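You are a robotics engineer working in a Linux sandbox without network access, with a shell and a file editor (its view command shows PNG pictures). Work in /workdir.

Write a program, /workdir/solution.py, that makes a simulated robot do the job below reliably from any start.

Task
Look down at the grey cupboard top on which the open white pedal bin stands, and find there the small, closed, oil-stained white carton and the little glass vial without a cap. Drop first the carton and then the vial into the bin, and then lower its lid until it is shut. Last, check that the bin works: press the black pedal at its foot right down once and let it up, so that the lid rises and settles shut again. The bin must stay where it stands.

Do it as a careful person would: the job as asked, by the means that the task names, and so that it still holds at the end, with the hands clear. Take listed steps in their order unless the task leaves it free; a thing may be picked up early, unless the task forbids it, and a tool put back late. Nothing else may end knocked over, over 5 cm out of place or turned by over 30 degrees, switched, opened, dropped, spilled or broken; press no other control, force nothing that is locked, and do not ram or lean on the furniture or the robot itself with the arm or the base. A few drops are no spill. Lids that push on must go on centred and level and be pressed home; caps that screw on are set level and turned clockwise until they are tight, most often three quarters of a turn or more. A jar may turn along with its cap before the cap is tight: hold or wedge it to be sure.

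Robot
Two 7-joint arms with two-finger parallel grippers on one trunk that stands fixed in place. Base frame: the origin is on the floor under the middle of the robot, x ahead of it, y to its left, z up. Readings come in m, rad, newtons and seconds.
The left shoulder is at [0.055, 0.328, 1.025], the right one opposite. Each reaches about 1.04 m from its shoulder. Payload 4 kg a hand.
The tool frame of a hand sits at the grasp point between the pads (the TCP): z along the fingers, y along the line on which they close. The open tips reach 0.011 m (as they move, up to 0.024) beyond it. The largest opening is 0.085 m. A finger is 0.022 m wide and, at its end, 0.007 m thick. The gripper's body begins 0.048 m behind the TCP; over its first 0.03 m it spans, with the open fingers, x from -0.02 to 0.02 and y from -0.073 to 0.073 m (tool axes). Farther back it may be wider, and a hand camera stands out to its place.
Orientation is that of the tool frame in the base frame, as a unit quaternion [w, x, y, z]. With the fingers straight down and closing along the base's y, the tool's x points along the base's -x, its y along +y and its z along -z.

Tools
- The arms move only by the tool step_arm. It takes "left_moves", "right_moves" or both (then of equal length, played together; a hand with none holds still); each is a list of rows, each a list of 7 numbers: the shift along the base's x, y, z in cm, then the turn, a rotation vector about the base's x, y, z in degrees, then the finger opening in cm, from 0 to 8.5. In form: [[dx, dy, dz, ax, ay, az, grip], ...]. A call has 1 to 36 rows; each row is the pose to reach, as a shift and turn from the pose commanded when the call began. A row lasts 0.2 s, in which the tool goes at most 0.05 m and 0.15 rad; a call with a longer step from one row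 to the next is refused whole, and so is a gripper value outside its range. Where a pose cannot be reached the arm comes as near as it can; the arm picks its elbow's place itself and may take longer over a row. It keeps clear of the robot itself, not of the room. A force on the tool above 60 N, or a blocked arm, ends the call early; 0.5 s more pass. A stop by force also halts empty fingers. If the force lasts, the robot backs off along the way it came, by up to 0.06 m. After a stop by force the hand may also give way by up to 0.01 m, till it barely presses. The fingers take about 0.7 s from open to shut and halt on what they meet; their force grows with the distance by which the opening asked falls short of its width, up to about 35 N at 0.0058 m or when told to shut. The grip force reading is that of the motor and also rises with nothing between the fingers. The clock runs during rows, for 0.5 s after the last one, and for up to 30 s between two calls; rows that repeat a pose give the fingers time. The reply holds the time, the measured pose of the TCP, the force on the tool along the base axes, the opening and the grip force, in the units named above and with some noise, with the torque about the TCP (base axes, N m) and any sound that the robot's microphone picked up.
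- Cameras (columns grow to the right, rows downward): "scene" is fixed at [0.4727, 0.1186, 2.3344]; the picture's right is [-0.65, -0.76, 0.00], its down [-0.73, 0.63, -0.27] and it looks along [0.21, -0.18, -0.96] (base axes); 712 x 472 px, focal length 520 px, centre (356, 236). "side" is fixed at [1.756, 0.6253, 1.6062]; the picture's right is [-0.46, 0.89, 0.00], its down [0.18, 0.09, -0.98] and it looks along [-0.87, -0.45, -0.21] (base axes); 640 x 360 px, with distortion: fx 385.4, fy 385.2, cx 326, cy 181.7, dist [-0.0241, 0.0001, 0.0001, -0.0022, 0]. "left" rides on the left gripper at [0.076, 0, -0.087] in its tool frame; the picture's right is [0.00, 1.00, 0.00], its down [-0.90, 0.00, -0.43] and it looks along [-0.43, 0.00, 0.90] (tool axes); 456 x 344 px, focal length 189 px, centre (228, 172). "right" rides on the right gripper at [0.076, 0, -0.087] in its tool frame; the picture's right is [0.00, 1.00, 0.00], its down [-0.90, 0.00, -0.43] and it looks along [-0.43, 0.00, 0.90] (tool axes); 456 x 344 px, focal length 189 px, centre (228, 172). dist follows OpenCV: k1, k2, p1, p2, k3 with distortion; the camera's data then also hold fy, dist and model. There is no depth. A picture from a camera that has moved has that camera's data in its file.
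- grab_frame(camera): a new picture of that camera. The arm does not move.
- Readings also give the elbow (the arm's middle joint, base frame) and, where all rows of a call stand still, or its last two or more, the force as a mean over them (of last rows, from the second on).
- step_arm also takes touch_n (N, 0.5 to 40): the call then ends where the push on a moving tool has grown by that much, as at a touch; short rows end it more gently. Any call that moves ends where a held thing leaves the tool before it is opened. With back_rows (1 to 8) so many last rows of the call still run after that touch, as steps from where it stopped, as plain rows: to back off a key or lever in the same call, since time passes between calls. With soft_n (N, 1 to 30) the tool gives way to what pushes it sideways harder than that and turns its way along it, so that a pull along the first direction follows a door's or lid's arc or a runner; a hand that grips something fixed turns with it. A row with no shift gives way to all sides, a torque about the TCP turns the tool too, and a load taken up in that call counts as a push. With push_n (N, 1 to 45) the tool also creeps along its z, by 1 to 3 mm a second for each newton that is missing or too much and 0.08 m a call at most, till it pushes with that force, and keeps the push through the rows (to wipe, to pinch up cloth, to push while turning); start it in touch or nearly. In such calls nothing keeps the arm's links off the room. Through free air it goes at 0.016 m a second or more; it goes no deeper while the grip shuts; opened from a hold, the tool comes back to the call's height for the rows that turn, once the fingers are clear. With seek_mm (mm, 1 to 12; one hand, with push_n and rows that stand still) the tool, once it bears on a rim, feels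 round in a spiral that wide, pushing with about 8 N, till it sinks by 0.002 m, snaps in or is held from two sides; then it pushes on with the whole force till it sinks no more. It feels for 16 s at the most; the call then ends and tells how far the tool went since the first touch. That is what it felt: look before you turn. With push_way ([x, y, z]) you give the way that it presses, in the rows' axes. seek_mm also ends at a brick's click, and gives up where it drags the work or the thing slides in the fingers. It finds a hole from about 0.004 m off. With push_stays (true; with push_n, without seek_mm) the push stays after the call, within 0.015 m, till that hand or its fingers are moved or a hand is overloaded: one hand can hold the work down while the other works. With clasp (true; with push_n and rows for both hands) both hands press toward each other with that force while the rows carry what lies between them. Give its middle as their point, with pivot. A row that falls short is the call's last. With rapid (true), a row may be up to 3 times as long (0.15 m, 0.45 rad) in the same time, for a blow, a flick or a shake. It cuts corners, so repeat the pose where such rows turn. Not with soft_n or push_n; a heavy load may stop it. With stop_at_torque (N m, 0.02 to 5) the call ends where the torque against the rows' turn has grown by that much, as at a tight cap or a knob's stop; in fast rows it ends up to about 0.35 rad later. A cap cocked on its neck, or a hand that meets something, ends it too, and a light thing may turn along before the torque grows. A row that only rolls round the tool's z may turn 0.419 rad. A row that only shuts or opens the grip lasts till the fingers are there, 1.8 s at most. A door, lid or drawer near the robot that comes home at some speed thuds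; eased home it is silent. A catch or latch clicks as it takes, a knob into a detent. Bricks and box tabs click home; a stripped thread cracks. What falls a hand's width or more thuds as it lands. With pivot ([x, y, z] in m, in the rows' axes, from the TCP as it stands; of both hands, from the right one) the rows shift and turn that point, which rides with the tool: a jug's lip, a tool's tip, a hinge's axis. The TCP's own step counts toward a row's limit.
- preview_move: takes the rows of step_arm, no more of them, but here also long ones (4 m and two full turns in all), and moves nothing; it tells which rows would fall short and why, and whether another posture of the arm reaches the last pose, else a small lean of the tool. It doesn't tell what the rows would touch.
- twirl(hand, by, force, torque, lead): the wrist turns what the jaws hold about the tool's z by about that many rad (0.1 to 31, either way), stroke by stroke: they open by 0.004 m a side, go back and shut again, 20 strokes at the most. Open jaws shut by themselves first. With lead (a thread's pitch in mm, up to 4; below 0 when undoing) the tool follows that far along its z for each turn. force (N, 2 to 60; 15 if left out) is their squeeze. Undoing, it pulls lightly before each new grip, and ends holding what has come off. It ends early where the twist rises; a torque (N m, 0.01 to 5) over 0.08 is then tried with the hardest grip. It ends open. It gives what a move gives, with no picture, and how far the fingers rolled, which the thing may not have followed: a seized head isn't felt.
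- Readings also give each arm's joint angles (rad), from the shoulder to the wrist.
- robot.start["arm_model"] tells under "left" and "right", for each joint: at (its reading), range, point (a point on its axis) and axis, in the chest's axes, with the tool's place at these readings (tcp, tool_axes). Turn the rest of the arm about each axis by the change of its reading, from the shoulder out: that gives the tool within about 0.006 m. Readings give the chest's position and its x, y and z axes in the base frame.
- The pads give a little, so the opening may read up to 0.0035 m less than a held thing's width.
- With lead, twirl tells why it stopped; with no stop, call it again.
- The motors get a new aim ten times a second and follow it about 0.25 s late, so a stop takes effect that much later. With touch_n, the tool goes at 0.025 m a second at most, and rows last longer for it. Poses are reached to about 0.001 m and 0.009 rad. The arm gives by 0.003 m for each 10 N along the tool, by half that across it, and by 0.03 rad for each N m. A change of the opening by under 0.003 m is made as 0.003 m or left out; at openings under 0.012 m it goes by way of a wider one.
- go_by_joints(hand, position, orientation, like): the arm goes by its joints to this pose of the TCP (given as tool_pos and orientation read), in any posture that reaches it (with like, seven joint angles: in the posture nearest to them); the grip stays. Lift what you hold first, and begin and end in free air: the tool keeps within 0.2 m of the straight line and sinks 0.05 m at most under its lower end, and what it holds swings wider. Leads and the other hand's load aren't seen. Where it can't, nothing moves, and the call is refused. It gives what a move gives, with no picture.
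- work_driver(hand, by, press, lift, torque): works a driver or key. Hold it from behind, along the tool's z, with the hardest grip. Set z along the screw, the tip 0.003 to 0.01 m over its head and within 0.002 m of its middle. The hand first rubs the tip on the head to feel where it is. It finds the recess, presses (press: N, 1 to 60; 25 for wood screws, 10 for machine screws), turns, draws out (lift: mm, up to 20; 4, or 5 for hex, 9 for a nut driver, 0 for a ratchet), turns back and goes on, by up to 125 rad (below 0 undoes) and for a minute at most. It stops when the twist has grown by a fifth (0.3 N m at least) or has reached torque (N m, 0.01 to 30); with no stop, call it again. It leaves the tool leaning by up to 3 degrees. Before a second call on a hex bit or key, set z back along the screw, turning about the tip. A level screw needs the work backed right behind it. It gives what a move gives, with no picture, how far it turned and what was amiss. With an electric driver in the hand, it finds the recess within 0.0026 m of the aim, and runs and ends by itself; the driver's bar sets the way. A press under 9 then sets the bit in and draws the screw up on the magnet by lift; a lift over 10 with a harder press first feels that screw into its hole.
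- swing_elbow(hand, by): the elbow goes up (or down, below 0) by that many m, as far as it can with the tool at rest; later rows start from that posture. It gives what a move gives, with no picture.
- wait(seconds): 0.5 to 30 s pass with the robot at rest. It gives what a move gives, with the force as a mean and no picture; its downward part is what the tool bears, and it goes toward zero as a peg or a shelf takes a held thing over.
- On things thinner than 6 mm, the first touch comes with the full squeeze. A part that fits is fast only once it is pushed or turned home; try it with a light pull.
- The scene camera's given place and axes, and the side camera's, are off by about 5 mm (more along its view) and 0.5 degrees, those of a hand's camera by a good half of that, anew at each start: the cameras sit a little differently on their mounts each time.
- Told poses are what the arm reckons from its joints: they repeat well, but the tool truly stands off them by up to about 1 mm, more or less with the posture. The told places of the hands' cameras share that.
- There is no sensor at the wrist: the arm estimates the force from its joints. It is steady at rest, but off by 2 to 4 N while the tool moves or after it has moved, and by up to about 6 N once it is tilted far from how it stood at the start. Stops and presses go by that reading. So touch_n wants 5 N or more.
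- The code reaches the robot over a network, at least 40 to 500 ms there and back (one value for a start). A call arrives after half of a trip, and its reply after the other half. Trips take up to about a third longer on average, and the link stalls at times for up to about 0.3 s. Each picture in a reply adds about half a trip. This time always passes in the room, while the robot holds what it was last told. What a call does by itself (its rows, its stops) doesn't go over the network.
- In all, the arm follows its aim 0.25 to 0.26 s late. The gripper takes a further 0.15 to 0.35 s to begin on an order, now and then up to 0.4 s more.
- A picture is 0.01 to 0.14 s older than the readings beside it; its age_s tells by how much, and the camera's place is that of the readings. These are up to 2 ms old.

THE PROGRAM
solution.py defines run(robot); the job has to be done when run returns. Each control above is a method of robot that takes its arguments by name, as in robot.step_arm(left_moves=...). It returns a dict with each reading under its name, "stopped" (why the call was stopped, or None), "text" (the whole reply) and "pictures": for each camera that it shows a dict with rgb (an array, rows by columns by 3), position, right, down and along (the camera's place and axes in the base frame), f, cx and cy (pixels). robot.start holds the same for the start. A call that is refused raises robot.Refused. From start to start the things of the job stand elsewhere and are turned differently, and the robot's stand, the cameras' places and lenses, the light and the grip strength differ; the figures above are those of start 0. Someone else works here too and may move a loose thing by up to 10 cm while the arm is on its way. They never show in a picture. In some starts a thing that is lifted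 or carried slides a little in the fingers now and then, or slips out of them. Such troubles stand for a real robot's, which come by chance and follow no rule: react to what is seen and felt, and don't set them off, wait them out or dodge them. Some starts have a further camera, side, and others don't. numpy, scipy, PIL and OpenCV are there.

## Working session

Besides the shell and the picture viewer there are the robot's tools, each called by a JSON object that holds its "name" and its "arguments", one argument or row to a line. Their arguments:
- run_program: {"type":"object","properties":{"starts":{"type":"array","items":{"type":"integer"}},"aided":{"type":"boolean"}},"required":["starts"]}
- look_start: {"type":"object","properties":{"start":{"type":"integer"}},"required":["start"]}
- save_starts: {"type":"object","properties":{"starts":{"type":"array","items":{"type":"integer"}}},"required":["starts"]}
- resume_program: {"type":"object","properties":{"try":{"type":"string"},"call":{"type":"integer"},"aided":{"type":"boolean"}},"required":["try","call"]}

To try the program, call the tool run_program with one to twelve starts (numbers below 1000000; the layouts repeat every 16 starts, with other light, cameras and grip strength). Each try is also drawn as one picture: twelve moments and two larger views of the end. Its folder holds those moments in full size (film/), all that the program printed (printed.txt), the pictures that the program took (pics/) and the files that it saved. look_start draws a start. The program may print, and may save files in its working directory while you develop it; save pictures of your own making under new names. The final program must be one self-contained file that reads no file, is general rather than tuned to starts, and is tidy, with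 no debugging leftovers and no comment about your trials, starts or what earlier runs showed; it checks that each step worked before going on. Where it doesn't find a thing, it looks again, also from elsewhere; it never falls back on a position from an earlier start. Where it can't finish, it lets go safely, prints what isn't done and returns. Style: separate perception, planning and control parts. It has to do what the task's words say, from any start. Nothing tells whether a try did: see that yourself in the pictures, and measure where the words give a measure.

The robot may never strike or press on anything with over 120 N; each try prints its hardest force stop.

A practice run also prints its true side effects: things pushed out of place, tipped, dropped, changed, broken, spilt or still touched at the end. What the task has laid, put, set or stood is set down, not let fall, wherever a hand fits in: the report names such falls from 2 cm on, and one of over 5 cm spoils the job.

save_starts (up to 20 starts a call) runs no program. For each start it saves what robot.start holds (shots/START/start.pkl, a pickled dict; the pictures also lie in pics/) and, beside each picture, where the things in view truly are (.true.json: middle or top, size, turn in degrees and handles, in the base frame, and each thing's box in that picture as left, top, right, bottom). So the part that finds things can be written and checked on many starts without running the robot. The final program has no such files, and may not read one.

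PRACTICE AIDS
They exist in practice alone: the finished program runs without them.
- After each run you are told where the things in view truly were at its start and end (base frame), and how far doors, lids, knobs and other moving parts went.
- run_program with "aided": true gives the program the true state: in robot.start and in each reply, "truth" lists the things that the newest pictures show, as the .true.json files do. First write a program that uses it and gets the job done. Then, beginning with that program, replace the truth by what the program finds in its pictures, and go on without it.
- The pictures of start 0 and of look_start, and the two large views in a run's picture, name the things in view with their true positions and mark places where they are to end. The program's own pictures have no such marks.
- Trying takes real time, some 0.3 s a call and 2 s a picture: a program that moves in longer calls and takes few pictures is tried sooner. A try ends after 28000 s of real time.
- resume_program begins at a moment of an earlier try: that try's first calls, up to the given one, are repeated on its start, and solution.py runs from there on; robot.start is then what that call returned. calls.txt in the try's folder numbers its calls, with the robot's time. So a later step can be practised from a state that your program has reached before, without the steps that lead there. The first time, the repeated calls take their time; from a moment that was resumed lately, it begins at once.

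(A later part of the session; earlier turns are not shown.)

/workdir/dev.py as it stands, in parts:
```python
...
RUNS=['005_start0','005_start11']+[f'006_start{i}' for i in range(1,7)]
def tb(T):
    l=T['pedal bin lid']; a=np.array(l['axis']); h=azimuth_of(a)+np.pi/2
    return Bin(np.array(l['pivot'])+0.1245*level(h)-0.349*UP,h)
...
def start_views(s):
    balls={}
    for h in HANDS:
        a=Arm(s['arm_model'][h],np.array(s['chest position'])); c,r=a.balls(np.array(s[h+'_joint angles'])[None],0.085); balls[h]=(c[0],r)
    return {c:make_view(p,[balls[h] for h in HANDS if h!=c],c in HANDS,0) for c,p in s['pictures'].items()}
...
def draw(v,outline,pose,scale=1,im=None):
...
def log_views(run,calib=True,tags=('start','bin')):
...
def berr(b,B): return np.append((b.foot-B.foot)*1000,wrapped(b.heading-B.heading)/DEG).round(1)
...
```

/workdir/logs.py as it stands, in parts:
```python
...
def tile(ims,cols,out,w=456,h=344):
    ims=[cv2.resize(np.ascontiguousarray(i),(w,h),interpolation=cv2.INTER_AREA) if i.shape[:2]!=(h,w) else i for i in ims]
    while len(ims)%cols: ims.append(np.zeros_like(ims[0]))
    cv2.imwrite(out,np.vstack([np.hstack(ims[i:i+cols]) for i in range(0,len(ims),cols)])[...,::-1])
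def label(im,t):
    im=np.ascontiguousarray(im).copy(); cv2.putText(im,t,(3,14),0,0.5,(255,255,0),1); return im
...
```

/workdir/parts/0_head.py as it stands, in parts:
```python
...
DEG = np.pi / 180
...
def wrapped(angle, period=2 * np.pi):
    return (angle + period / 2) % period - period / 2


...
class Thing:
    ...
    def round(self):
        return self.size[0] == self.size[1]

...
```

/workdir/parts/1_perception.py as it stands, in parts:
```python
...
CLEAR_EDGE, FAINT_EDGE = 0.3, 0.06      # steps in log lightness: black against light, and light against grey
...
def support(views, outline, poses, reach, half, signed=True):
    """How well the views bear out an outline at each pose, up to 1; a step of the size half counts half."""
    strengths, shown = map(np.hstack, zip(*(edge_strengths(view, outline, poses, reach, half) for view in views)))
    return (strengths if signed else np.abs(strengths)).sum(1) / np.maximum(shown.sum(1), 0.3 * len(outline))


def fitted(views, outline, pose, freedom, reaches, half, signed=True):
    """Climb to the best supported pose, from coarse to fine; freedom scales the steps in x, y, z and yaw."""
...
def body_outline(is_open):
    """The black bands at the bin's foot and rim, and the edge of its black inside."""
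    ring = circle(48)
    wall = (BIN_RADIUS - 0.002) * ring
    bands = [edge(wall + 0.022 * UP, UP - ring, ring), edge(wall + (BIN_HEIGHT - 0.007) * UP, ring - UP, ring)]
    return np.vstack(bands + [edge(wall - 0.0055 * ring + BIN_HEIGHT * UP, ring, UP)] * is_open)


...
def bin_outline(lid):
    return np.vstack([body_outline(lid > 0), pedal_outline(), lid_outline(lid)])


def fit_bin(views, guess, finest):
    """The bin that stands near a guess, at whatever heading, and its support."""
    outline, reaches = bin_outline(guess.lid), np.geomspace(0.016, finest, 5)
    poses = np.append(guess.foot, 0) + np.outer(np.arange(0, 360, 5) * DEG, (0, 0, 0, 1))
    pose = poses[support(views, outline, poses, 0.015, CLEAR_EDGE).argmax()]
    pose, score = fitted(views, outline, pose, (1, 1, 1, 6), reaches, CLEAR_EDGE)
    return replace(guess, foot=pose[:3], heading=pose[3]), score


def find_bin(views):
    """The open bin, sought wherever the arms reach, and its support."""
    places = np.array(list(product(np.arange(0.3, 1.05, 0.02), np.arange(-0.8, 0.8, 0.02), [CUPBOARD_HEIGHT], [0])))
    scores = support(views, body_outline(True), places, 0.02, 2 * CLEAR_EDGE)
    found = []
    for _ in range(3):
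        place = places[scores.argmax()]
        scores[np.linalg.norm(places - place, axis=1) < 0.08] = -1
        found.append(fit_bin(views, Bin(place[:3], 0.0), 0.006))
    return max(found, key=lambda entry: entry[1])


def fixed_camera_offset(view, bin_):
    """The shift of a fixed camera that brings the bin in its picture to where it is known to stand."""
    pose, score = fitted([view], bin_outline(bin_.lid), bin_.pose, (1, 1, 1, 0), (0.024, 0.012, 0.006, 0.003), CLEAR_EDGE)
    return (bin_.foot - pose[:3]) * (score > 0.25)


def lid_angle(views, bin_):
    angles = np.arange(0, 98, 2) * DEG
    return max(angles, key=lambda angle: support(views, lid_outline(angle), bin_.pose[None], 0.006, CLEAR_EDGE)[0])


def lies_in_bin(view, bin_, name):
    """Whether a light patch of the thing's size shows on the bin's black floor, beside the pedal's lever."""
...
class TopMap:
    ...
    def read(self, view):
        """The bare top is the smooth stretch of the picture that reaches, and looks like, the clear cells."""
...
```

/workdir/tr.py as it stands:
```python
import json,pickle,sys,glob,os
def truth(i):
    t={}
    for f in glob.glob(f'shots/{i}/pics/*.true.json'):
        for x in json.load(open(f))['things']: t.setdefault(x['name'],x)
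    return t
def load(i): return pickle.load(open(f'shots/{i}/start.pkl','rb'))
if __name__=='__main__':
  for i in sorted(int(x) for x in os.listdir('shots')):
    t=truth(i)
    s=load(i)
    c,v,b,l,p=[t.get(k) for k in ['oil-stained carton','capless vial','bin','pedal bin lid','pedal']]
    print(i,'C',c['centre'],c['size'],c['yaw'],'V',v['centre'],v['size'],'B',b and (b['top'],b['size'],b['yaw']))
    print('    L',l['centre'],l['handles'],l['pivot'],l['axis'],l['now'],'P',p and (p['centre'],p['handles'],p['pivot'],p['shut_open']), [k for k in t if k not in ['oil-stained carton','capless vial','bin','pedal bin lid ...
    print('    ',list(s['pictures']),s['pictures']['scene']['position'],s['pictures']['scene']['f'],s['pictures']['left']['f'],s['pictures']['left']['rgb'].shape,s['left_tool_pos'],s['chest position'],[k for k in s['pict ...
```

```bash
cd /workdir && cat parts/2_planning.py
```

```text
# ---------------------------------------------------------------- planning

CLEAR_SIGHT = unit([-0.22, 0.0, 1.0])       # a line of sight that passes over the fingers
FINGER_BALLS = 8                            # the first balls of the hand's shape
LIMIT_MARGIN = 0.08
CLUTTER_HEIGHT = 0.10                       # of whatever else lies on the cupboard top
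SURROUNDINGS_HEIGHT = 0.27                  # of whatever stands round the cupboard
WANTED_CLEARANCE = 0.035


def tip_reach(opening):
    """How far the fingertips reach beyond the TCP."""
    return 0.024 - 0.013 * (opening / FULL_OPENING) ** 2


def hand_shape(opening):
    """Balls (x, y, z, radius) that cover hand and wrist in the tool frame, fingers first."""
    half, tip = opening / 2, tip_reach(opening)
    mirrored = [(0.005, half + 0.004, tip - 0.006, 0.007), (-0.005, half + 0.004, tip - 0.006, 0.007),
                (0, half + 0.005, tip - 0.022, 0.012), (0, half + 0.009, tip - 0.042, 0.017),
                (0, 0.03 + half * 0.65, tip - 0.064, 0.021), (0, 0.043 + half * 0.3, -0.076, 0.021),
                (0.01, 0.008 + half * 0.55, -0.046, 0.011), (-0.01, 0.008 + half * 0.55, -0.046, 0.011),
                (0.055, 0.028, -0.155, 0.028)]
    single = [(0, 0, -0.072, 0.026), (0, 0, -0.097, 0.041), (0, 0, -0.135, 0.045), (0.078, 0, -0.096, 0.027),
              (-0.045, 0, -0.102, 0.025), (0, 0, -0.18, 0.05), (0, 0, -0.225, 0.052), (0, 0, -0.27, 0.06)]
    return np.array([(x, s * y, z, r) for x, y, z, r in mirrored for s in (1, -1)] + single)


def lowest_tip(orientation, opening):
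    """The lowest corner of the fingertips, from the TCP, while they shut from this opening."""
    corners = np.array([(x * FINGER_WIDTH / 2, y * (w / 2 + FINGER_THICKNESS), tip_reach(w))
                        for x, y, w in product((1, -1), (1, -1), (0, opening / 2, opening))]) @ orientation.T
    return corners[corners[:, 2] < corners[:, 2].min() + 1e-4].mean(0)


class Arm:
    """Kinematics of one arm, for many postures (rows of joint angles) at once."""

    def __init__(self, model, chest):
        self.zero = np.array(model["at"])
        self.low, self.high = np.array(model["range"]).T
        self.points, self.axes = np.array(model["point"]) + chest, unit(model["axis"])
        self.tcp = np.array(model["tcp"]) + chest
        self.orientation = tool_frame(model["tool_axes"][2], model["tool_axes"][1])
        self.shoulder = self.points[1]
        self.crosses = [np.cross(np.eye(3), axis) for axis in self.axes]

    def forward(self, q):
        """Position and orientation of the TCP, and a point and the axis of each joint."""
        rot, shift = np.tile(np.eye(3), (len(q), 1, 1)), np.zeros((len(q), 3))
        points, axes = [], []
        for point, axis, cross, angle in zip(self.points, self.axes, self.crosses, (q - self.zero).T):
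            points.append(rot @ point + shift)
            axes.append(rot @ axis)
            angle = angle[:, None, None]
            rot = rot @ (np.eye(3) + np.sin(angle) * cross + (1 - np.cos(angle)) * (cross @ cross))
            shift = points[-1] - rot @ point
        return rot @ self.tcp + shift, rot @ self.orientation, np.stack(points, 1), np.stack(axes, 1)

    def solve(self, position, orientation, q, rounds):
        """Follow to the poses with least joint motion, as the arm does; tell which are reached well."""
        for done in range(rounds + 1):
            at, rot, points, axes = self.forward(q)
            error = np.hstack([position - at, 0.3 * turn_between(rot, orientation)])
            if done == rounds:
                break
            jacobian = np.concatenate([np.cross(axes, at[:, None] - points), 0.3 * axes], 2)
            normal = np.swapaxes(jacobian, 1, 2) @ jacobian + 1e-4 * np.eye(6)
            step = (jacobian @ np.linalg.solve(normal, error[..., None]))[..., 0]
            step *= 0.4 / np.maximum(np.abs(step).max(1, keepdims=True), 0.4)
            q = np.clip(q + step, self.low, self.high)
        within = ((q > self.low + LIMIT_MARGIN) & (q < self.high - LIMIT_MARGIN)).all(1)
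        return q, within & (q[:, 3] > 0.3) & (np.linalg.norm(error, axis=1) < 0.003)

    def seeds(self, present, toward):
        """Postures to start a search from: the present one, and elbow-up ones that face a point."""
        first = np.sign(self.axes[0, 2]) * azimuth_of(toward - self.shoulder)
        facing = [(first + swing, 0.5, swing, 1.4, 0, 1.0, roll)
                  for swing, roll in product((-0.7, 0, 0.7), (-2.2, 0, 2.2))]
        return np.vstack([present, facing])

    def balls(self, q, opening):
        """Centres and radii of balls that cover the hand and the arm's links."""
        at, rot, points, _ = self.forward(q)
        hand = hand_shape(opening)
        links = [points[:, a] + share * (points[:, b] - points[:, a])
                 for a, b, shares in ((1, 3, (0.4, 0.6, 0.8, 1)), (3, 5, (0.2, 0.4, 0.6, 0.8, 1)))
                 for share in shares]
        centres = np.concatenate([at[:, None] + hand[:, :3] @ np.swapaxes(rot, 1, 2), np.stack(links, 1)], 1)
        return centres, np.concatenate([hand[:, 3], np.full(len(links), 0.068)])


@dataclass(frozen=True)
class Room:
    """What a moving arm has to keep clear of."""
    bin: Bin
    top: "TopMap"
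    other_arm: tuple        # centres and radii
    opening: float = FULL_OPENING
    touches: tuple = ()     # what the fingers may touch: "top", "lid", "wall", "pedal"

    def clearance(self, centres, radii):
        """The least gap for each set of balls; the small ones, which move exactly, count it twice."""
        height = centres[..., 2] - self.bin.foot[2]
        to_clutter, to_surroundings = self.top.distances(centres)
        distances = {
            "top": height,
            "clutter": np.hypot(to_clutter, np.maximum(height - CLUTTER_HEIGHT, 0)),
            "surroundings": np.hypot(to_surroundings, np.maximum(height - SURROUNDINGS_HEIGHT, 0)),
            "wall": self.bin.wall_distance(centres),
            "lid": self.bin.lid_distance(centres),
            "pedal": self.bin.pedal_distance(centres),
            "mast": np.linalg.norm(centres[..., :2] - HEAD[:2], axis=-1) - 0.07,
            "head": np.linalg.norm(centres - HEAD, axis=-1) - 0.13,
        }
        for name in self.touches:
            distances[name][:, :FINGER_BALLS] = np.inf
        others, other_radii = self.other_arm
        squares = (centres ** 2).sum(-1)[..., None] - 2 * centres @ others.T + (others ** 2).sum(-1)
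        distances["arm"] = (np.sqrt(np.maximum(squares, 0)) - other_radii).min(-1) - 0.02
        gaps = np.minimum.reduce(list(distances.values())) - radii
        return (gaps * np.where(radii < 0.04, 2, 1)).min(1)


def tightness(clearance):
    """Cost of passing with this clearance."""
    return np.where(clearance > 0, 3 * np.maximum(1 - clearance / WANTED_CLEARANCE, 0) ** 2, np.inf)


@dataclass
class Plan:
    """Tool poses to pass through in straight legs, and the arm's posture at the first and last."""
    poses: list
    cost: float = 0.0
    hand: str = None
    first: np.ndarray = None
    last: np.ndarray = None


def follow(arm, q, paths, rooms, load=None):
    """Play equally long lists of poses from postures q, with one room for each leg.

    load gives balls (x, y, z, radius) in the tool frame for each path.
    Returns the last postures and the costs, which are infinite where a path fails.
    """
    positions = np.array([[p for p, _ in path] for path in paths])
    orientations = np.array([[r for _, r in path] for path in paths])
    q, cost = q.copy(), np.zeros(len(q))
    for leg, room in enumerate(rooms):
        shift = positions[:, leg + 1] - positions[:, leg]
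        turn = turn_between(orientations[:, leg], orientations[:, leg + 1])
        steps = int(1 + max(np.linalg.norm(shift, axis=1).max() / 0.04, np.linalg.norm(turn, axis=1).max() / 0.25))
        for share in np.arange(1, steps + 1) / steps:
            alive = np.flatnonzero(np.isfinite(cost))
            if not len(alive):
                return q, cost
            at = positions[alive, leg] + share * shift[alive]
            rot = turned(share * turn[alive]) @ orientations[alive, leg]
            moved, reached = arm.solve(at, rot, q[alive], 2)
            reached &= np.abs(moved - q[alive]).max(1) < 0.45
            centres, radii = arm.balls(moved, room.opening)
            if load is not None:
                held = at[:, None] + load[alive, :, :3] @ np.swapaxes(rot, 1, 2)
                centres, radii = np.concatenate([centres, held], 1), np.concatenate([radii, load[0, :, 3]])
            strain = np.maximum(0.7 - moved[:, 3], 0) * 3
            here = np.where(reached, tightness(room.clearance(centres, radii)) + strain, np.inf)
            q[alive], cost[alive] = moved, np.maximum(cost[alive], here)
    return q, cost


def feasible(arm, hand, present, plans, rooms):
    """The plans that this arm can follow, each in every posture that serves, cheapest first."""
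    if not plans:
        return []
    seeds = arm.seeds(present, np.mean([plan.poses[0][0] for plan in plans], 0))
    plans = [plan for plan in plans
             if all(np.linalg.norm(p - 0.31 * r[:, 2] - arm.shoulder) < 0.73 for p, r in plan.poses)]
    if not plans:
        return []
    q = np.tile(seeds, (len(plans), 1))
    plans = [plan for plan in plans for _ in seeds]
    q, reached = arm.solve(np.array([plan.poses[0][0] for plan in plans]),
                           np.array([plan.poses[0][1] for plan in plans]), q, 16)
    cost = tightness(replace(rooms[0], touches=()).clearance(*arm.balls(q, rooms[0].opening)))
    elbow = arm.forward(q)[2][:, 3, 2] - arm.shoulder[2]
    cost += 4 * np.maximum(0.25 - elbow, 0) + 0.15 * np.linalg.norm(q - present, axis=1)
    keep = np.flatnonzero(reached & np.isfinite(cost) & (elbow > 0.05))
    if not len(keep):
        return []
    last, on_the_way = follow(arm, q[keep], [plans[i].poses for i in keep], rooms[:len(plans[0].poses) - 1])
    found = [replace(plans[i], hand=hand, first=q[i], last=end, cost=plans[i].cost + cost[i] + more)
             for i, end, more in zip(keep, last, on_the_way) if np.isfinite(more)]
    return sorted(found, key=lambda plan: plan.cost)


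def joint_route(arm, room, start, goal, rng):
    """Postures that lead from start to goal through free air, or None."""
    def leg_costs(a, b):
        shares = np.linspace(0, 1, 24)[:, None, None]
        centres, radii = arm.balls((a + shares * (b - a)).reshape(-1, 7), room.opening)
        gaps = room.clearance(centres, radii).reshape(len(shares), -1)
        travel = np.linalg.norm(np.diff(centres[:, 0].reshape(len(shares), -1, 3), axis=0), axis=2).sum(0)
        return tightness(gaps.min(0) - slack) + 2 * travel + 0.2 * np.linalg.norm(b - a, axis=-1)

    at_ends = room.clearance(*arm.balls(np.array([start, goal]), room.opening)).min()
    slack = min(0.015, at_ends - 0.003)
    for spread in (0.35, 0.6, 0.9):
        vias = start + rng.uniform(0.15, 0.85, (200, 1)) * (goal - start) + rng.normal(0, spread, (200, 7))
        vias = np.clip(vias, arm.low + 2 * LIMIT_MARGIN, arm.high - 2 * LIMIT_MARGIN)
        vias[0] = (start + goal) / 2
        costs = leg_costs(start, vias) + leg_costs(vias, goal)
        costs[1:] += 0.5
        best = np.argmin(costs)
        if np.isfinite(costs[best]):
            corners = [start, goal] if best == 0 else [start, vias[best], goal]
            return [q for a, b in zip(corners, corners[1:]) for q in nearly_straight(arm, a, b)]
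    return None


def nearly_straight(arm, a, b):
    """Split a joint move into pieces over which the tool keeps near a straight line."""
    path = arm.forward(a + np.linspace(0, 1, 9)[:, None] * (b - a))[0]
    if np.linalg.norm(path - np.linspace(path[0], path[-1], 9), axis=1).max() < 0.04:
        return [b]
    return nearly_straight(arm, a, (a + b) / 2) + nearly_straight(arm, (a + b) / 2, b)


def look_plans(arm, bin_, target, distances, slants):
    """Poses from which the hand camera sees a point, from one of the distances and slants."""
    plans = []
    ahead = azimuth_of(target - arm.shoulder)
    for (far, distance), (steep, slant), swing, flip in product(
            enumerate(distances), enumerate(slants), np.array([0, -25, 25, -50, 50]) * DEG, (1, -1)):
        rot = leaning(ahead + swing, slant + flip * np.arcsin(CLEAR_SIGHT[0]), flip)
        eye = target - distance * rot @ CLEAR_SIGHT
        inside = np.linalg.norm((target - bin_.foot)[:2]) < BIN_RADIUS
        if inside or not bin_.hides(eye, target + 0.04 * level(np.arange(6) * np.pi / 3)).any():
            plans.append(Plan([(eye - rot @ CAMERA_IN_TOOL, rot)], 0.5 * (far + steep) + 0.5 * abs(swing)))
    return plans


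def park_plans(arm):
    """Poses beside the robot, out of the other arm's way."""
    side = np.sign(arm.shoulder[1])
    return [Plan([(arm.shoulder + 0.36 * level(side * swing) + 0.3 * UP,
                   leaning(side * swing, 25 * DEG, flip))], abs(swing - 35 * DEG))
            for swing, flip in product(np.array([35, 20, 55]) * DEG, (1, -1))]


def grip_opening(thing):
    return min(thing.size[1] + 0.036, FULL_OPENING)


def grip_pose(thing, orientation):
    """The TCP's pose for gripping a thing low down, with the fingertips just clear of the top."""
    gap = max(0.004, thing.size[2] - 0.034)
    position = thing.foot - 0.009 * orientation[:, 2]
    position[2] = thing.foot[2] + gap - lowest_tip(orientation, grip_opening(thing))[2]
    return position, orientation


def backed_off(pose, distance):
    return pose[0] - distance * pose[1][:, 2], pose[1]


def raised(pose, height):
    return pose[0] + height * UP, pose[1]


HOVER, NEAR, LIFT = 0.14, 0.06, 0.12


def grip_plans(arm, bin_, thing):
    """Ways to come down on a thing, closing across its width, and lift it."""
    ahead = azimuth_of(thing.foot - arm.shoulder)
    if thing.round:
        ways, leans = ahead + np.arange(-90, 91, 22.5) * DEG, (0,)
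    else:
        ways, leans = (thing.yaw, thing.yaw + np.pi), np.array([0, -10, 10, -20, 20, -32, 32]) * DEG
    plans = []
    for way, tilt, lean, flip in product(ways, np.array([0, 12, 24, 36, 48, 60]) * DEG, leans, (1, -1)):
        grip = grip_pose(thing, turned(lean * level(way)) @ leaning(way, tilt, flip))
        hover = backed_off(grip, HOVER)
        if not bin_.hides(hover[0] + hover[1] @ CAMERA_IN_TOOL, thing.foot[None]).any():
            plans.append(Plan([hover, grip, raised(grip, LIFT)], 1.2 * tilt ** 2 + 6 * abs(lean)))
    return plans


def load_shape(thing, grip):
    """Balls (x, y, z, radius) that cover a gripped thing, in the tool frame."""
    axis = UP if thing.size[2] > thing.size[0] else level(thing.yaw)
    thin, _, long = sorted(thing.size)
    centres = thing.middle + np.outer((-1, 0, 1), axis) * (long - thin) / 2
    return np.column_stack([(centres - grip[0]) @ grip[1], np.full(3, 0.8 * thin)])


def with_carry(arm, room, thing, grips):
    """Extend grip plans by the way up beside the bin, over its rim and down into its mouth."""
    bin_ = room.bin
    ahead = azimuth_of(bin_.foot - arm.shoulder)
    from_bin = azimuth_of(thing.foot - bin_.foot)
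    toward_robot = np.sign(wrapped(ahead + np.pi - from_bin))
    carries = []
    for round_by, swing, tilt, flip, depth in product(
            np.array([0, 30, 60]) * DEG, np.array([0, -35, 35]) * DEG,
            np.array([35, 50, 65]) * DEG, (1, -1), (0.04, 0.0, -0.04)):
        rot = leaning(ahead + swing, tilt, flip)
        release = bin_.mouth + 0.01 * bin_.front - depth * UP
        beside = bin_.mouth + 0.23 * level(from_bin + toward_robot * round_by) + 0.09 * UP
        above = release + (depth + 0.09) * UP
        carries.append(Plan([(beside, rot), (above, rot), (release, rot)], round_by + 0.5 * tilt - 15 * depth))
    pairs = [(grip, carry) for grip in grips for carry in carries
             if np.linalg.norm(turn_between(grip.poses[-1][1], carry.poses[0][1])) < 130 * DEG]
    if not pairs:
        return []
    last, costs = follow(arm, np.array([grip.last for grip, _ in pairs]),
                         [grip.poses[-1:] + carry.poses for grip, carry in pairs], [room] * 3,
                         np.array([load_shape(thing, grip.poses[1]) for grip, _ in pairs]))
    best = {}
    for (grip, carry), end, cost in zip(pairs, last, costs):
        cost += grip.cost + carry.cost + 0.1 * np.linalg.norm(end - grip.last)
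        if np.isfinite(cost) and (id(grip) not in best or cost < best[id(grip)].cost):
            best[id(grip)] = replace(grip, poses=grip.poses + carry.poses, last=end, cost=cost)
    return list(best.values())


FORK_OPENING = 0.07
FORK_ANGLES = np.array([94, 86, 78, 70, 62, 54, 46, 38, 30, 23, 16, 10, 5, 0]) * DEG


def fork_poses(bin_, side, rim_angle, slant, skew, end_slant, end_skew, flip):
    """Take the lid's edge between the open fingers and bring it down, ending under its tab.

    The upper finger pulls the lid over its balance and the lower one then bears it. The fork comes
    from one side, rim_angle away from the tab, and slides round to the tab on the way down. slant
    turns the tool from the hinge's direction toward the hinge, skew out of the lid's plane.
    """
    poses = []
    for angle in FORK_ANGLES:
        early = np.clip((angle - 23 * DEG) / (57 * DEG), 0, 1)
        pulling = np.clip((angle - 30 * DEG) / (24 * DEG), 0, 1)
        on_lid = np.clip((angle - 16 * DEG) / (14 * DEG), 0, 1)
        middle, outward, normal = bin_.lid_frame(angle)
        slanted, skewed = end_slant + early * (slant - end_slant), end_skew + early * (skew - end_skew)
        in_plane = -side * np.cos(slanted) * bin_.across - np.sin(slanted) * outward
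        rot = tool_frame(np.cos(skewed) * in_plane + np.sin(skewed) * normal, flip * normal)
        upward = flip * rot[:, 1]
        radial = np.cos(early * rim_angle) * outward + side * np.sin(early * rim_angle) * bin_.across
        under_lid = BIN_RADIUS - 0.02 - pulling * max(FORK_OPENING * upward @ radial, 0)
        under_tab = BIN_RADIUS + 0.005 + FINGER_WIDTH / 2 * np.cos(slanted)
        lower_tip = middle + (under_tab + on_lid * (under_lid - under_tab)) * radial - 0.024 * pulling * normal
        poses.append((lower_tip + FORK_OPENING / 2 * upward - tip_reach(FORK_OPENING) * rot[:, 2], rot))
    free = raised(poses[-1], -0.018)
    return [backed_off(poses[0], 0.1)] + poses + [free, backed_off(free, 0.09)]


def lid_plans(bin_):
    plans = []
    for side, rim_angle, slant, skew, end_slant, end_skew, flip in product(
            (1, -1), (90, 65), (0, 25, -20), (0, 15, 30), (35, 55, 80), (12, 22), (1, -1)):
        angles = np.array([rim_angle, slant, skew, end_slant, end_skew]) * DEG
        plans.append(Plan(fork_poses(bin_, side, *angles, flip), 3 * abs(angles[2])))
    return plans


def lid_rooms(room):
    angles = [FORK_ANGLES[0], *FORK_ANGLES[1:], 0, 0]
    return [replace(room, bin=replace(room.bin, lid=angle), opening=FORK_OPENING, touches=("lid", "wall"))
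            for angle in angles]


PEDAL_GAP = 0.012


def pedal_plans(bin_):
    """Ways to set the shut fingertips just over the pedal and push it straight down."""
    plans = []
    for swing, tilt, flip in product(np.arange(-75, 76, 25) * DEG, np.arange(15, 66, 10) * DEG, (1, -1)):
        rot = leaning(bin_.heading + np.pi + swing, tilt, flip)
        over = bin_.pedal + 0.004 * bin_.front + PEDAL_GAP * UP - lowest_tip(rot, 0), rot
        plans.append(Plan([backed_off(over, 0.12), over, raised(over, -PEDAL_GAP - PEDAL_TRAVEL)],
                          1.5 * tilt + 0.5 * abs(swing)))
    return plans
```

```bash
cd /workdir && cat parts/3_control.py parts/4_job.py
```

```text
# ---------------------------------------------------------------- control

class Body:
    """The robot's arms and cameras."""

    def __init__(self, robot):
        self.robot, self.state = robot, robot.start
        chest = np.array(robot.start["chest position"])
        self.arms = {hand: Arm(robot.start["arm_model"][hand], chest) for hand in HANDS}
        self.openings = dict.fromkeys(HANDS, FULL_OPENING)
        self.fixed_cameras = [name for name in robot.start["pictures"] if name not in HANDS]

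    def pose(self, hand):
        w, x, y, z = self.state[f"{hand}_orientation"]
        return np.array(self.state[f"{hand}_tool_pos"]), Rotation.from_quat([x, y, z, w]).as_matrix()

    def posture(self, hand):
        return np.array(self.state[f"{hand}_joint angles"])

    def width(self, hand):
        return self.state[f"{hand}_width"]

    def force(self, hand):
        return np.array(self.state[f"{hand}_contact_force"])

    def balls(self, hand):
        centres, radii = self.arms[hand].balls(self.posture(hand)[None], self.openings[hand])
        return centres[0], radii

    def view(self, camera):
        picture = self.robot.grab_frame(camera=camera)["pictures"][camera]
        arms = [self.balls(hand) for hand in HANDS if hand != camera]
        return View(picture, arms, on_hand=camera in HANDS)

    def wait(self, seconds):
        self.state = self.robot.wait(seconds=seconds)

    def play(self, hand, rows, **options):
        """Send rows of (shift, turn); return why the arm was stopped, or None."""
        opening = 100 * self.openings[hand]
        moves = [[*map(float, 100 * shift), *map(float, turn / DEG), opening] for shift, turn in rows]
        self.state = self.robot.step_arm(**{f"{hand}_moves": moves}, **options)
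        return self.state["stopped"]

    def move(self, hand, poses, pace=0.03, **options):
        """Pass through poses in straight legs, pace metres a row; return why it stopped, or None."""
        path = [self.pose(hand)]
        for position, orientation in poses:
            at, rot = path[-1]
            turn = turn_between(rot, orientation)
            steps = int(1 + max(np.linalg.norm(position - at), 0.28 * np.linalg.norm(turn)) / pace)
            path += [(at + share * (position - at), turned(share * turn) @ rot)
                     for share in np.arange(1, steps + 1) / steps]
        path = path[1:] + path[-1:]
        while path:
            at, rot = self.pose(hand)
            rows = [(p - at, turn_between(rot, r)) for p, r in path[:36]]
            too_far = [i for i, (_, turn) in enumerate(rows) if np.linalg.norm(turn) > 150 * DEG]
            count = min(too_far, default=len(rows))
            stopped = self.play(hand, rows[:count], **options)
            if stopped:
                return stopped
            if np.linalg.norm(self.pose(hand)[0] - path[count - 1][0]) > 0.012:
                return "the arm fell short"
            path = path[count:]
        return None

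    def set_fingers(self, hand, opening):
        self.openings[hand] = opening
        self.play(hand, [(np.zeros(3), np.zeros(3))] * 3)

    def travel(self, hand, route, goal):
        """Go by the joints through the postures of a route, to end at the goal pose."""
        positions, orientations = self.arms[hand].forward(np.array(route))[:2]
        poses = list(zip(positions, orientations))[:-1] + [goal]
        for posture, (position, orientation) in zip(route, poses):
            x, y, z, w = Rotation.from_matrix(orientation).as_quat().tolist()
            self.state = self.robot.go_by_joints(hand=hand, position=position.tolist(),
                                                 orientation=[w, x, y, z], like=posture.tolist())
            if self.state["stopped"]:
                return self.state["stopped"]
        return None


# ---------------------------------------------------------------- the job

class Job:
    def __init__(self, robot):
        self.body = Body(robot)
        self.refused = robot.Refused
        self.rng = np.random.default_rng(0)
        self.bin = None
        self.top = TopMap()
        self.active = None
        self.parked = {}

    def room(self, hand, **changes):
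        other = HANDS[1 - HANDS.index(hand)]
        return Room(self.bin, self.top, self.parked.get(other) or self.body.balls(other), **changes)

    def options(self, make_plans, make_rooms, hands=HANDS):
        found = []
        for hand in hands:
            arm = self.body.arms[hand]
            found += feasible(arm, hand, self.body.posture(hand), make_plans(arm), make_rooms(self.room(hand)))
        return sorted(found, key=lambda plan: plan.cost)

    def go_to_first(self, plans):
        for plan in plans[:8]:
            hand = plan.hand
            if self.active not in (None, hand): self.park(self.active)
            self.active = hand
            route = joint_route(self.body.arms[hand], self.room(hand), self.body.posture(hand), plan.first, self.rng)
            if route is None:
                print('no route'); continue
            try:
                stopped = self.body.travel(hand, route, plan.poses[0])
            except self.refused as e:
                print('refused',e); continue
            if stopped:
                raise Trouble(stopped)
            print(hand, 'cost %.2f'%plan.cost, 'route', len(route), 'q', plan.first.round(2), 'off %.2f'%np.abs(self.body.posture(hand)-plan.first).max(), 'z', plan.poses[0][1][:,2].round(2), 'x', plan.poses[0][1][:,0].round(2), self.body.state['clock'])
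            return plan
        raise Trouble("no way %d"%len(plans))

    def park(self, hand):
        self.go_to_first(self.options(park_plans, lambda room: [room], [hand]))
        self.parked[hand] = self.body.balls(hand); self.active = None

    def look(self, target, distances, slants, hands=HANDS, tag=''):
        plan = self.go_to_first(self.options(lambda arm: look_plans(arm, self.bin, target, distances, np.array(slants) * DEG), lambda room: [room], hands))
        self.shot(plan.hand, tag)
        return plan.hand

    def shot(self, cam, tag):
        v = self.body.view(cam); LOG.append((tag, cam, v.args, self.body.robot.truth_now()))

    def survey(self):
        for c in self.body.fixed_cameras + list(HANDS): self.shot(c, 'start')
        self.bin = true_bin(self.body.robot)
        for hand in HANDS: self.park(hand)
        for hand in HANDS:
            self.look(self.bin.foot + 0.24 * UP, (0.42, 0.36, 0.5), (50, 60), [hand], 'bin')
            self.park(hand)
        for c in self.body.fixed_cameras: self.shot(c, 'parked')

    def dispose(self, name):
        body = self.body
        for attempt in range(4):
            thing = true_thing(body.robot, name)
            hand = self.look(thing.middle, (0.28, 0.35), (15, 30, 45), tag='inspect ' + name)
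            thing = true_thing(body.robot, name)
            opening = grip_opening(thing)
            grips = self.options(lambda arm: grip_plans(arm, self.bin, thing), lambda room: [replace(room, opening=opening, touches=("top",))] * 2)
            plans = []
            for h in HANDS:
                best = [g for g in grips if g.hand == h][:40]
                plans += with_carry(body.arms[h], self.room(h, opening=opening), thing, best)
            plans.sort(key=lambda p: p.cost)
            plan = self.go_to_first(plans); hand = plan.hand
            self.shot(hand, 'hover ' + name)
            grip = plan.poses[1]
            print(body.move(hand, [backed_off(grip, NEAR)]))
            self.shot(hand, 'near ' + name)
            now = true_thing(body.robot, name)
            if np.linalg.norm(now.foot - thing.foot) > 0.004:
                print('moved', now); body.move(hand, [plan.poses[0]]); continue
            body.set_fingers(hand, opening)
            print(body.move(hand, [grip], touch_n=10))
            body.set_fingers(hand, 0)
            print('width', body.width(hand), body.state[hand + '_grasp_force'])
            stopped = body.move(hand, plan.poses[2:])
            print('carry', stopped, body.width(hand), np.abs(body.posture(hand) - plan.last).max().round(2), (body.pose(hand)[0] - self.bin.mouth).round(3), body.pose(hand)[1][:, 2].round(2))
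            if stopped or body.width(hand) < 0.005:
                body.set_fingers(hand, FULL_OPENING); body.wait(2); body.move(hand, [raised(body.pose(hand), 0.08)]); continue
            body.set_fingers(hand, opening)
            print(body.state.get('heard'))
            body.move(hand, [plan.poses[-2]])
            body.set_fingers(hand, FULL_OPENING)
            self.look(self.bin.foot + 0.03 * UP, (0.5, 0.55), (5, 12, 20), [hand], 'inside ' + name)
            self.park(hand)
            self.shot('scene', 'after ' + name)
            return
        raise Trouble('failed')

    def shut_lid(self):
        body = self.body
        plan = self.go_to_first(self.options(lambda arm: lid_plans(self.bin), lid_rooms)); hand = plan.hand
        self.shot(hand, 'fork')
        body.set_fingers(hand, FORK_OPENING)
        for a, b, pace in ((1, 2, 0.015), (2, 7, 0.012), (7, 12, 0.012), (12, 15, 0.005), (15, 16, 0.003), (16, 17, 0.02)):
            print(body.move(hand, plan.poses[a:b], pace), body.force(hand), body.state.get('heard'), true_part(body.robot, 'pedal bin lid'))
        self.bin = replace(self.bin, lid=0.0)
        body.set_fingers(hand, FULL_OPENING)
        self.shot(hand, 'forked')
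        self.park(hand)
        for c in self.body.fixed_cameras: self.shot(c, 'shut')

    def try_pedal(self):
        body = self.body
        plan = self.go_to_first(self.options(lambda arm: pedal_plans(self.bin), lambda room: [replace(room, opening=0, touches=("pedal", "top"))] * 2)); hand = plan.hand
        self.shot(hand, 'pedal')
        body.set_fingers(hand, 0)
        body.move(hand, plan.poses[1:2])
        z0 = body.pose(hand)[0][2]; f0 = body.force(hand)
        for n in (15, 2, 2, 2):
            print(body.play(hand, [(-0.003 * k * UP, np.zeros(3)) for k in range(1, n + 1)], touch_n=30), round(z0 - body.pose(hand)[0][2], 4), (body.force(hand) - f0).round(1), body.state.get('heard'), true_part(body.robot, 'pedal'))
            if (body.force(hand) - f0)[2] > 16: break
        for c in self.body.fixed_cameras: self.shot(c, 'pressed')
        print(body.move(hand, plan.poses[1:2], 0.0015), body.state.get('heard'))
        print(body.move(hand, plan.poses[:1]), body.state.get('heard'))
        body.set_fingers(hand, FULL_OPENING)
        self.park(hand)


def run(robot):
    np.set_printoptions(precision=3, suppress=True, linewidth=200)
    job = Job(Spy(robot))
    try:
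        job.survey()
        job.dispose('oil-stained carton')
        job.dispose('capless vial')
        job.shut_lid()
        job.try_pedal()
    finally:
        save_log()
```

```bash
cd /workdir && cat dev.py t5.py t7.py logs.py mock0.py shim.py
```

```text
import time,sys
for f in ('parts/0_head.py','parts/1_perception.py','parts/2_planning.py'): exec(compile(open(f).read(),f,'exec'))
import os
if os.path.exists('parts/1b.py'): exec(compile(open('parts/1b.py').read(),'parts/1b.py','exec'))
from tr import load,truth
from logs import log,tile,label
np.set_printoptions(precision=3,suppress=True,linewidth=200)
RUNS=['005_start0','005_start11']+[f'006_start{i}' for i in range(1,7)]
def tb(T):
    l=T['pedal bin lid']; a=np.array(l['axis']); h=azimuth_of(a)+np.pi/2
    return Bin(np.array(l['pivot'])+0.1245*level(h)-0.349*UP,h)
def tool(s,h):
    w,x,y,z=s[h+'_orientation']; return np.array(s[h+'_tool_pos']),Rotation.from_quat([x,y,z,w]).as_matrix()
def start_views(s):
    balls={}
    for h in HANDS:
        a=Arm(s['arm_model'][h],np.array(s['chest position'])); c,r=a.balls(np.array(s[h+'_joint angles'])[None],0.085); balls[h]=(c[0],r)
    return {c:make_view(p,[balls[h] for h in HANDS if h!=c],c in HANDS,0) for c,p in s['pictures'].items()}
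def rgb(v): return np.clip(np.exp(v.colour)-25,0,255).astype(np.uint8)
def draw(v,outline,pose,scale=1,im=None):
    if im is None:
        im=rgb(v).copy(); im[v.free==0]=im[v.free==0]*0.6+np.array([0,0,80])
        im=cv2.resize(im,None,fx=scale,fy=scale,interpolation=cv2.INTER_CUBIC)
    st,sh=edge_strengths(v,outline,pose[None],0.002,0.06)
    P=oriented(outline,pose[None])[0,:,0]+pose[:3]
    for u,s,k in zip(v.project(P),st[0],sh[0]):
        if k: cv2.circle(im,(int((u[0]+.5)*scale),int((u[1]+.5)*scale)),1,(0,255,0) if s>0.4 else (255,0,0),-1)
    return im
CAM_AXES=np.array([[0,1,0],[-0.9026,0,-0.4305],[-0.4305,0,0.9026]])
def tool_of(v):
    rot=v.axes.T@CAM_AXES; return v.eye-rot@CAMERA_IN_TOOL,rot
def log_views(run,calib=True,tags=('start','bin')):
    L=log(run); offs={}
    for h in HANDS:
        vs=[make_view(*v[:3],0) for t,c,v,T in L if c==h and (tags is None or t in tags)]
        offs[h]=(hand_camera_offset([(v,tool_of(v)) for v in vs]),1) if calib else (np.zeros(3),0)
    out=[]
    for t,c,v,T in L:
        w=make_view(*v[:3],0)
        if c in HANDS: w=replace(w,eye=w.eye+tool_of(w)[1]@offs[c][0])
        out.append((t,c,w,T))
    return out,offs
def berr(b,B): return np.append((b.foot-B.foot)*1000,wrapped(b.heading-B.heading)/DEG).round(1)
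def show(top,rd):
    im=np.clip(np.exp(rd.view.sample(rd.view.colour,top.cells))-25,0,255)
    im[~rd.seen]*=0.4
    im[rd.bare]=im[rd.bare]*0.7+np.array([0,70,0]); im[rd.covered]=im[rd.covered]*0.7+np.array([70,0,0])
    im[np.abs(top.beyond)<0.004]=(255,255,0)
    return im.astype(np.uint8)[130:390,40:480]
def log_top(L):
    B=tb(L[0][3])
    vs=[v for t,c,v,T in L if (t,c)==('parked','scene')]+[v for t,c,v,T in L if t=='bin' or (t=='start' and c in HANDS)]
    return B,TopMap(B,vs)
exec(open('dev.py').read())
for i in range(20):
    s=load(i); V=start_views(s); B=tb(truth(i)); t=time.time()
    b,sc=find_bin(list(V.values())); t=time.time()-t
    o=[(fixed_camera_offset(V[c],B)*1000).round() for c in ('scene','side')]
    V.pop('side'); b2,sc2=find_bin(list(V.values()))
    print(i,berr(b,B).round(),round(sc,2),berr(b2,B).round(),round(sc2,2),*o)
for r in RUNS:
    L,offs=log_views(r); B=tb(L[0][3])
    vs=[v for t,c,v,T in L if t=='bin']
    b,sc=fit_bin(vs,replace(B,foot=B.foot+[0.018,-0.018,0.015]),0.001)
    o={c:fixed_camera_offset(v,b) for t,c,v,T in L if t=='parked'}
    res=[]
    for tag in ('parked','shut','pressed'):
        vs=[replace(v,eye=v.eye+o[c]) for t,c,v,T in L if t==tag]
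        res.append([round(lid_angle(x,b)/DEG) for x in (vs,vs[:1],vs[1:])])
    print(r,berr(b,B),round(sc,2),res,[round(lid_angle([v],b)/DEG) for t,c,v,T in L if t=='forked'],[(lies_in_bin(v,b,'carton'),lies_in_bin(v,b,'vial')) for t,c,v,T in L if t.startswith('inside')])
exec(open('dev.py').read())
import pickle
name=sys.argv[1]; key={'carton':'oil-stained carton','vial':'capless vial'}[name]
G_={'carton':find_cartons,'vial':find_vials}[name]
rec=[]
def line(tag,top,v,t):
    rd=top.read(v); c=np.array(t['centre']); vis=top.at(rd.seen,along_sight(v,c,0.86))
    gs=sorted(G_(top,rd),key=lambda g:-g[1]); T_=[];F_=[]
    for g in gs:
        e=(g[0].foot-c)[:2]*1000; ok=np.linalg.norm(e)<(12 if 'sc' not in tag else 35) and g[0].size!=UPENDED_CARTON_SIZE
        (T_ if ok else F_).append((np.append(e,wrapped(g[0].yaw-(t['yaw']+90)*DEG,np.pi)/DEG),np.array(g[1:]),g[0].size))
    rec.append((tag,vis,T_,F_))
t0=time.time()
for r in RUNS:
    L,offs=log_views(r); B,top=log_top(L)
    for t,c,v,T in L:
        if (t in('bin','parked') and c!='side') or (t=='start' and c in HANDS) or (t.startswith(('inspect','hover','near')) and name in t):
            line(f'{r[9:]} {t[:4]} {c[:2]}',top,v,T[key])
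for i in range(20):
    s=load(i); V=start_views(s); T=truth(i); top=TopMap(tb(T),[V[c] for c in ('scene','left','right')])
    line(f's{i} star sc',top,V['scene'],T[key])
pickle.dump(rec,open(f'rec_{name}.pkl','wb')); print(time.time()-t0,len(rec))
for kind in ('star le','star ri','bin','sc','insp','hove','near'):
    R=[x for x in rec if kind in x[0]]
    print(kind,'true',' '.join('%.2f'%x[2][0][1][0] if x[2] else 'MISS(%s)'%x[0] for x in R if x[1]))
    print(kind,'false',' '.join('%.2f%s'%(x[3][0][1][0],'U'*(x[3][0][2]==UPENDED_CARTON_SIZE)) for x in R if x[3]))
    print(kind,'err',np.abs([x[2][0][0] for x in R if x[2]]+[np.zeros(3)]).max(0).round(1))
import pickle,glob,cv2,numpy as np,sys
def log(run): return pickle.load(open(f'runs/{run}/log.pkl','rb'))
def tile(ims,cols,out,w=456,h=344):
    ims=[cv2.resize(np.ascontiguousarray(i),(w,h),interpolation=cv2.INTER_AREA) if i.shape[:2]!=(h,w) else i for i in ims]
    while len(ims)%cols: ims.append(np.zeros_like(ims[0]))
    cv2.imwrite(out,np.vstack([np.hstack(ims[i:i+cols]) for i in range(0,len(ims),cols)])[...,::-1])
def label(im,t):
    im=np.ascontiguousarray(im).copy(); cv2.putText(im,t,(3,14),0,0.5,(255,255,0),1); return im
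if __name__=='__main__':
    L=log(sys.argv[1])
    tile([label(v[0]['rgb'],f'{t} {c}') for t,c,v,_ in L if c in('left','right')],4,'v/sheet.png')
import sys,time,numpy as np
from tr import *
import solution as S
from scipy.spatial.transform import Rotation as Rot
class Mock:
    class Refused(Exception): pass
    def __init__(s,i):
        s.start=load(i); s.start['truth']=list(truth(i).values()); s.st=dict(s.start)
        s.arms={h:S.Arm(s.start['arm_model'][h],np.array(s.start['chest position'])) for h in S.HANDS}
    def put(s,h,q):
        p,R=s.arms[h].forward(q[None])[:2]; x,y,z,w=Rot.from_matrix(R[0]).as_quat()
        s.st=dict(s.st); s.st.update({h+'_tool_pos':p[0],h+'_orientation':[w,x,y,z],h+'_joint angles':q}); return s.st
    def go_by_joints(s,hand,position,orientation,like): return s.put(hand,np.array(like))
    def wait(s,seconds): return s.st
    def grab_frame(s,camera): return {'pictures':{camera:None}}
    def step_arm(s,**k):
        h='left' if 'left_moves' in k else 'right'; q=np.array(s.st[h+'_joint angles'])[None]; p,R=s.arms[h].forward(q)[:2]
        for r in k[h+'_moves']:
            q,_=s.arms[h].solve(p+np.array(r[:3])/100,S.turned(np.radians(r[3:6]))@R,q,3)
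        s.put(h,q[0]); s.st[h+'_width']=max(0.016,r[6]/100); return s.st
import os; os.chdir('/workdir')
for i in map(int,sys.argv[1:]):
    t=time.time(); print('=====',i)
    try: S.run(Mock(i))
    except S.Trouble as e: print('TROUBLE',e)
    print('time',time.time()-t)
import pickle
LOG=[]
def save_log():
    pickle.dump(LOG,open('log.pkl','wb')); LOG.clear()
class Spy:
    def __init__(s,r):
        s.r=r; s.start=r.start; s.Refused=r.Refused; s.truth={}; s.note(r.start)
    def note(s,x):
        for t in x.get('truth',[]): s.truth[t['name']]=t
        return x
    def truth_now(s): return dict(s.truth)
    def __getattr__(s,n): return lambda **k: s.note(getattr(s.r,n)(**k))
def true_part(r,n): return r.truth[n]['now']
def true_bin(r):
    l=r.truth['pedal bin lid']; a=np.array(l['axis']); h=azimuth_of(a)+np.pi/2
    return Bin(np.array(l['pivot'])+0.1245*level(h)-0.349*UP,h)
def true_thing(r,n):
    t=r.truth[n]; c=np.array(t['centre']); print(t)
    return Thing(n,np.array([c[0],c[1],0.86]),(t['yaw']+90)*DEG,CARTON_SIZE if 'carton' in n else VIAL_SIZE)
class View:
    def __init__(s,picture,arms,on_hand): s.args=(picture,arms,on_hand)
class TopMap:
    def distances(s,c):
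        z=np.full(c.shape[:-1],1.0); return z,z
```

```bash
cd /workdir && python3 - <<'E'
import re
p='parts/1_perception.py'; s=open(p).read()
a=s.index('def fit_bin'); b=s.index('def find_bin')
s=s[:a]+'''def fit_bin(views, guess, finest):
    """The bin that stands near a guess, at whatever heading, and its support."""
    outline, reaches = bin_outline(guess.lid), np.geomspace(0.012, finest, 4)
    place, _ = fitted(views, body_outline(guess.lid > 0), guess.pose, (1, 1, 1, 0), (0.024, 0.012, 0.006), CLEAR_EDGE)
    poses = place + np.outer(np.arange(0, 360, 4) * DEG, (0, 0, 0, 1))
    scores = support(views, outline, poses, 0.008, CLEAR_EDGE)
    fits = []
    for _ in range(3):
        pose = poses[scores.argmax()]
        scores[np.abs(wrapped(poses[:, 3] - pose[3])) < 30 * DEG] = -1
        fits.append(fitted(views, outline, pose, (1, 1, 1, 6), reaches, CLEAR_EDGE))
    pose, score = max(fits, key=lambda fit: fit[1])
    print(np.array([(wrapped(f[0][3]-pose[3])/DEG,f[1]) for f in fits]).round(2).tolist()) if VERB else 0
    return replace(guess, foot=pose[:3], heading=wrapped(pose[3])), score


'''+s[b:]
open(p,'w').write(s)
E
cat > t5.py <<'E'
exec(open('dev.py').read())
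VERB=0
for i in range(20):
    s=load(i); V=start_views(s); B=tb(truth(i)); t=time.time()
    b,sc=find_bin(list(V.values())); t=time.time()-t
    V.pop('side'); b2,sc2=find_bin(list(V.values()))
    print(i,berr(b,B).round(),round(sc,2),berr(b2,B).round(),round(sc2,2),round(t,1))
for r in RUNS:
    L,offs=log_views(r); B=tb(L[0][3])
    vs=[v for t,c,v,T in L if t=='bin']
    VERB=1
    b,sc=fit_bin(vs,replace(B,foot=B.foot+[0.025,-0.025,0.015],heading=0.),0.001)
    o={c:fixed_camera_offset(v,b) for t,c,v,T in L if t=='parked'}
    res=[]
    for tag in ('parked','shut','pressed'):
        vs=[replace(v,eye=v.eye+o[c]) for t,c,v,T in L if t==tag]
        res.append([round(lid_angle(x,b)/DEG) for x in (vs,vs[:1],vs[1:])])
    print(r,berr(b,B),round(sc,2),res,[round(lid_angle([v],b)/DEG) for t,c,v,T in L if t=='forked'],[(lies_in_bin(v,b,'carton'),lies_in_bin(v,b,'vial')) for t,c,v,T in L if t.startswith('inside')])
E
python3 t5.py
```

```text
0 [  4.  -7.   4. 169.] 0.42 [  8.  -7. -10.   0.] 0.53 3.3
1 [ 0. -0. 11.  3.] 0.42 [ -2.  -2.   9. 165.] 0.49 2.5
2 [-13. -40. -27. -15.] 0.26 [ 13. -25.  -1. -14.] 0.42 2.9
3 [-8. -8.  7.  1.] 0.35 [-9. -8.  9. -0.] 0.42 2.8
4 [ -10.  -16.   30. -113.] 0.29 [ -15.  -19.   25. -110.] 0.46 2.9
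5 [-4.  4. -1.  1.] 0.43 [ 2. -3.  4.  1.] 0.51 2.5
6 [ 7. -4. -4.  1.] 0.45 [ 9. -4.  2.  0.] 0.51 2.8
7 [   2.  -16.    9. -110.] 0.4 [ -3. -15.   9.   1.] 0.46 2.6
8 [ 1.  3.  8. -1.] 0.38 [  31.   24.  -26. -151.] 0.41 2.9
9 [ 1. -0.  4. -1.] 0.43 [ 6.  4. -6.  0.] 0.53 2.9
10 [4. 4. 4. 0.] 0.51 [6. 5. 0. 0.] 0.54 2.3
11 [ 1.  2. 12.  0.] 0.43 [ 8. -7. -5.  1.] 0.58 2.4
12 [ 5.  2.  4. -0.] 0.36 [-4. 12.  0.  0.] 0.45 2.9
13 [-26.  -6.   7.   1.] 0.34 [-14. -16. -10.   0.] 0.53 2.5
14 [ 7.  5. 21. -2.] 0.25 [13. 21. -4. -1.] 0.41 3.1
15 [-1.  2. -1.  0.] 0.37 [  3. -12.   4. 150.] 0.37 3.2
16 [ 1. -9. -0.  1.] 0.42 [ 1. -9. -0.  1.] 0.52 2.5
17 [ -7.   9.   4. 168.] 0.45 [ -6.   3.   2. 169.] 0.48 2.4
18 [-2. -1.  4.  2.] 0.43 [-2. -2.  4.  2.] 0.43 2.6
19 [ 0.  8. 14. -2.] 0.41 [ 16.  27. -22. -31.] 0.46 2.5
[[-167.55, 0.49], [132.2, 0.5], [0.0, 0.51]]
005_start0 [  1.2   0.2  -1.6 167.3] 0.51 [[94, 94, 68], [0, 0, 0], [94, 94, 48]] [64] [(True, True), (True, True)]
[[0.0, 0.49], [-35.14, 0.48], [156.4, 0.46]]
005_start11 [ 1.7 -1.1 -1.9  0.9] 0.49 [[94, 94, 92], [0, 2, 0], [72, 72, 72]] [46] [(True, True), (True, True)]
[[0.0, 0.52], [-75.27, 0.48], [-48.68, 0.46]]
006_start1 [ 2.5 -1.9 -0.3  0.4] 0.52 [[94, 92, 96], [4, 4, 0], [70, 70, 70]] [8] [(True, False), (True, True)]
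[[75.07, 0.42], [0.0, 0.42], [-61.33, 0.41]]
006_start2 [  1.2  -2.    1.4 -75.1] 0.42 [[80, 0, 80], [2, 2, 6], [66, 0, 92]] [10] [(True, True), (True, True)]
[[-161.82, 0.48], [134.69, 0.49], [0.0, 0.5]]
006_start3 [  1.9  -0.3  -1.  160.7] 0.5 [[30, 30, 14], [2, 8, 2], [28, 28, 48]] [14] [(True, True), (True, True)]
[[0.0, 0.43], [-59.89, 0.4], [167.29, 0.41]]
006_start4 [ 0.7 -0.6 -0.3 -0. ] 0.43 [[94, 94, 94], [4, 4, 4], [70, 70, 68]] [50] [(True, False), (True, False)]
[[123.01, 0.47], [0.0, 0.49], [-137.53, 0.48]]
006_start5 [   1.6   -1.4   -1.6 -122.9] 0.49 [[88, 88, 88], [4, 2, 4], [88, 88, 36]] [10] [(True, True), (True, True)]
[[0.0, 0.39], [148.87, 0.37], [-69.17, 0.36]]
006_start6 [ 1.1 -1.4 -1.5 -0.2] 0.39 [[94, 94, 94], [0, 6, 0], [68, 68, 68]] [6] [(True, False), (True, True)]
```

```bash
cd /workdir && cat > t10.py <<'E'
exec(open('dev.py').read())
ims=[]
for r in ['005_start0','006_start2','006_start3','006_start5']:
    L,offs=log_views(r); B=tb(L[0][3])
    for t,c,v,T in L:
        if t=='bin': ims.append(label(draw(v,bin_outline(B.lid),B.pose),r))
tile(ims,4,'v/a.png')
E
python3 t10.py
```

```text
(no output)
```

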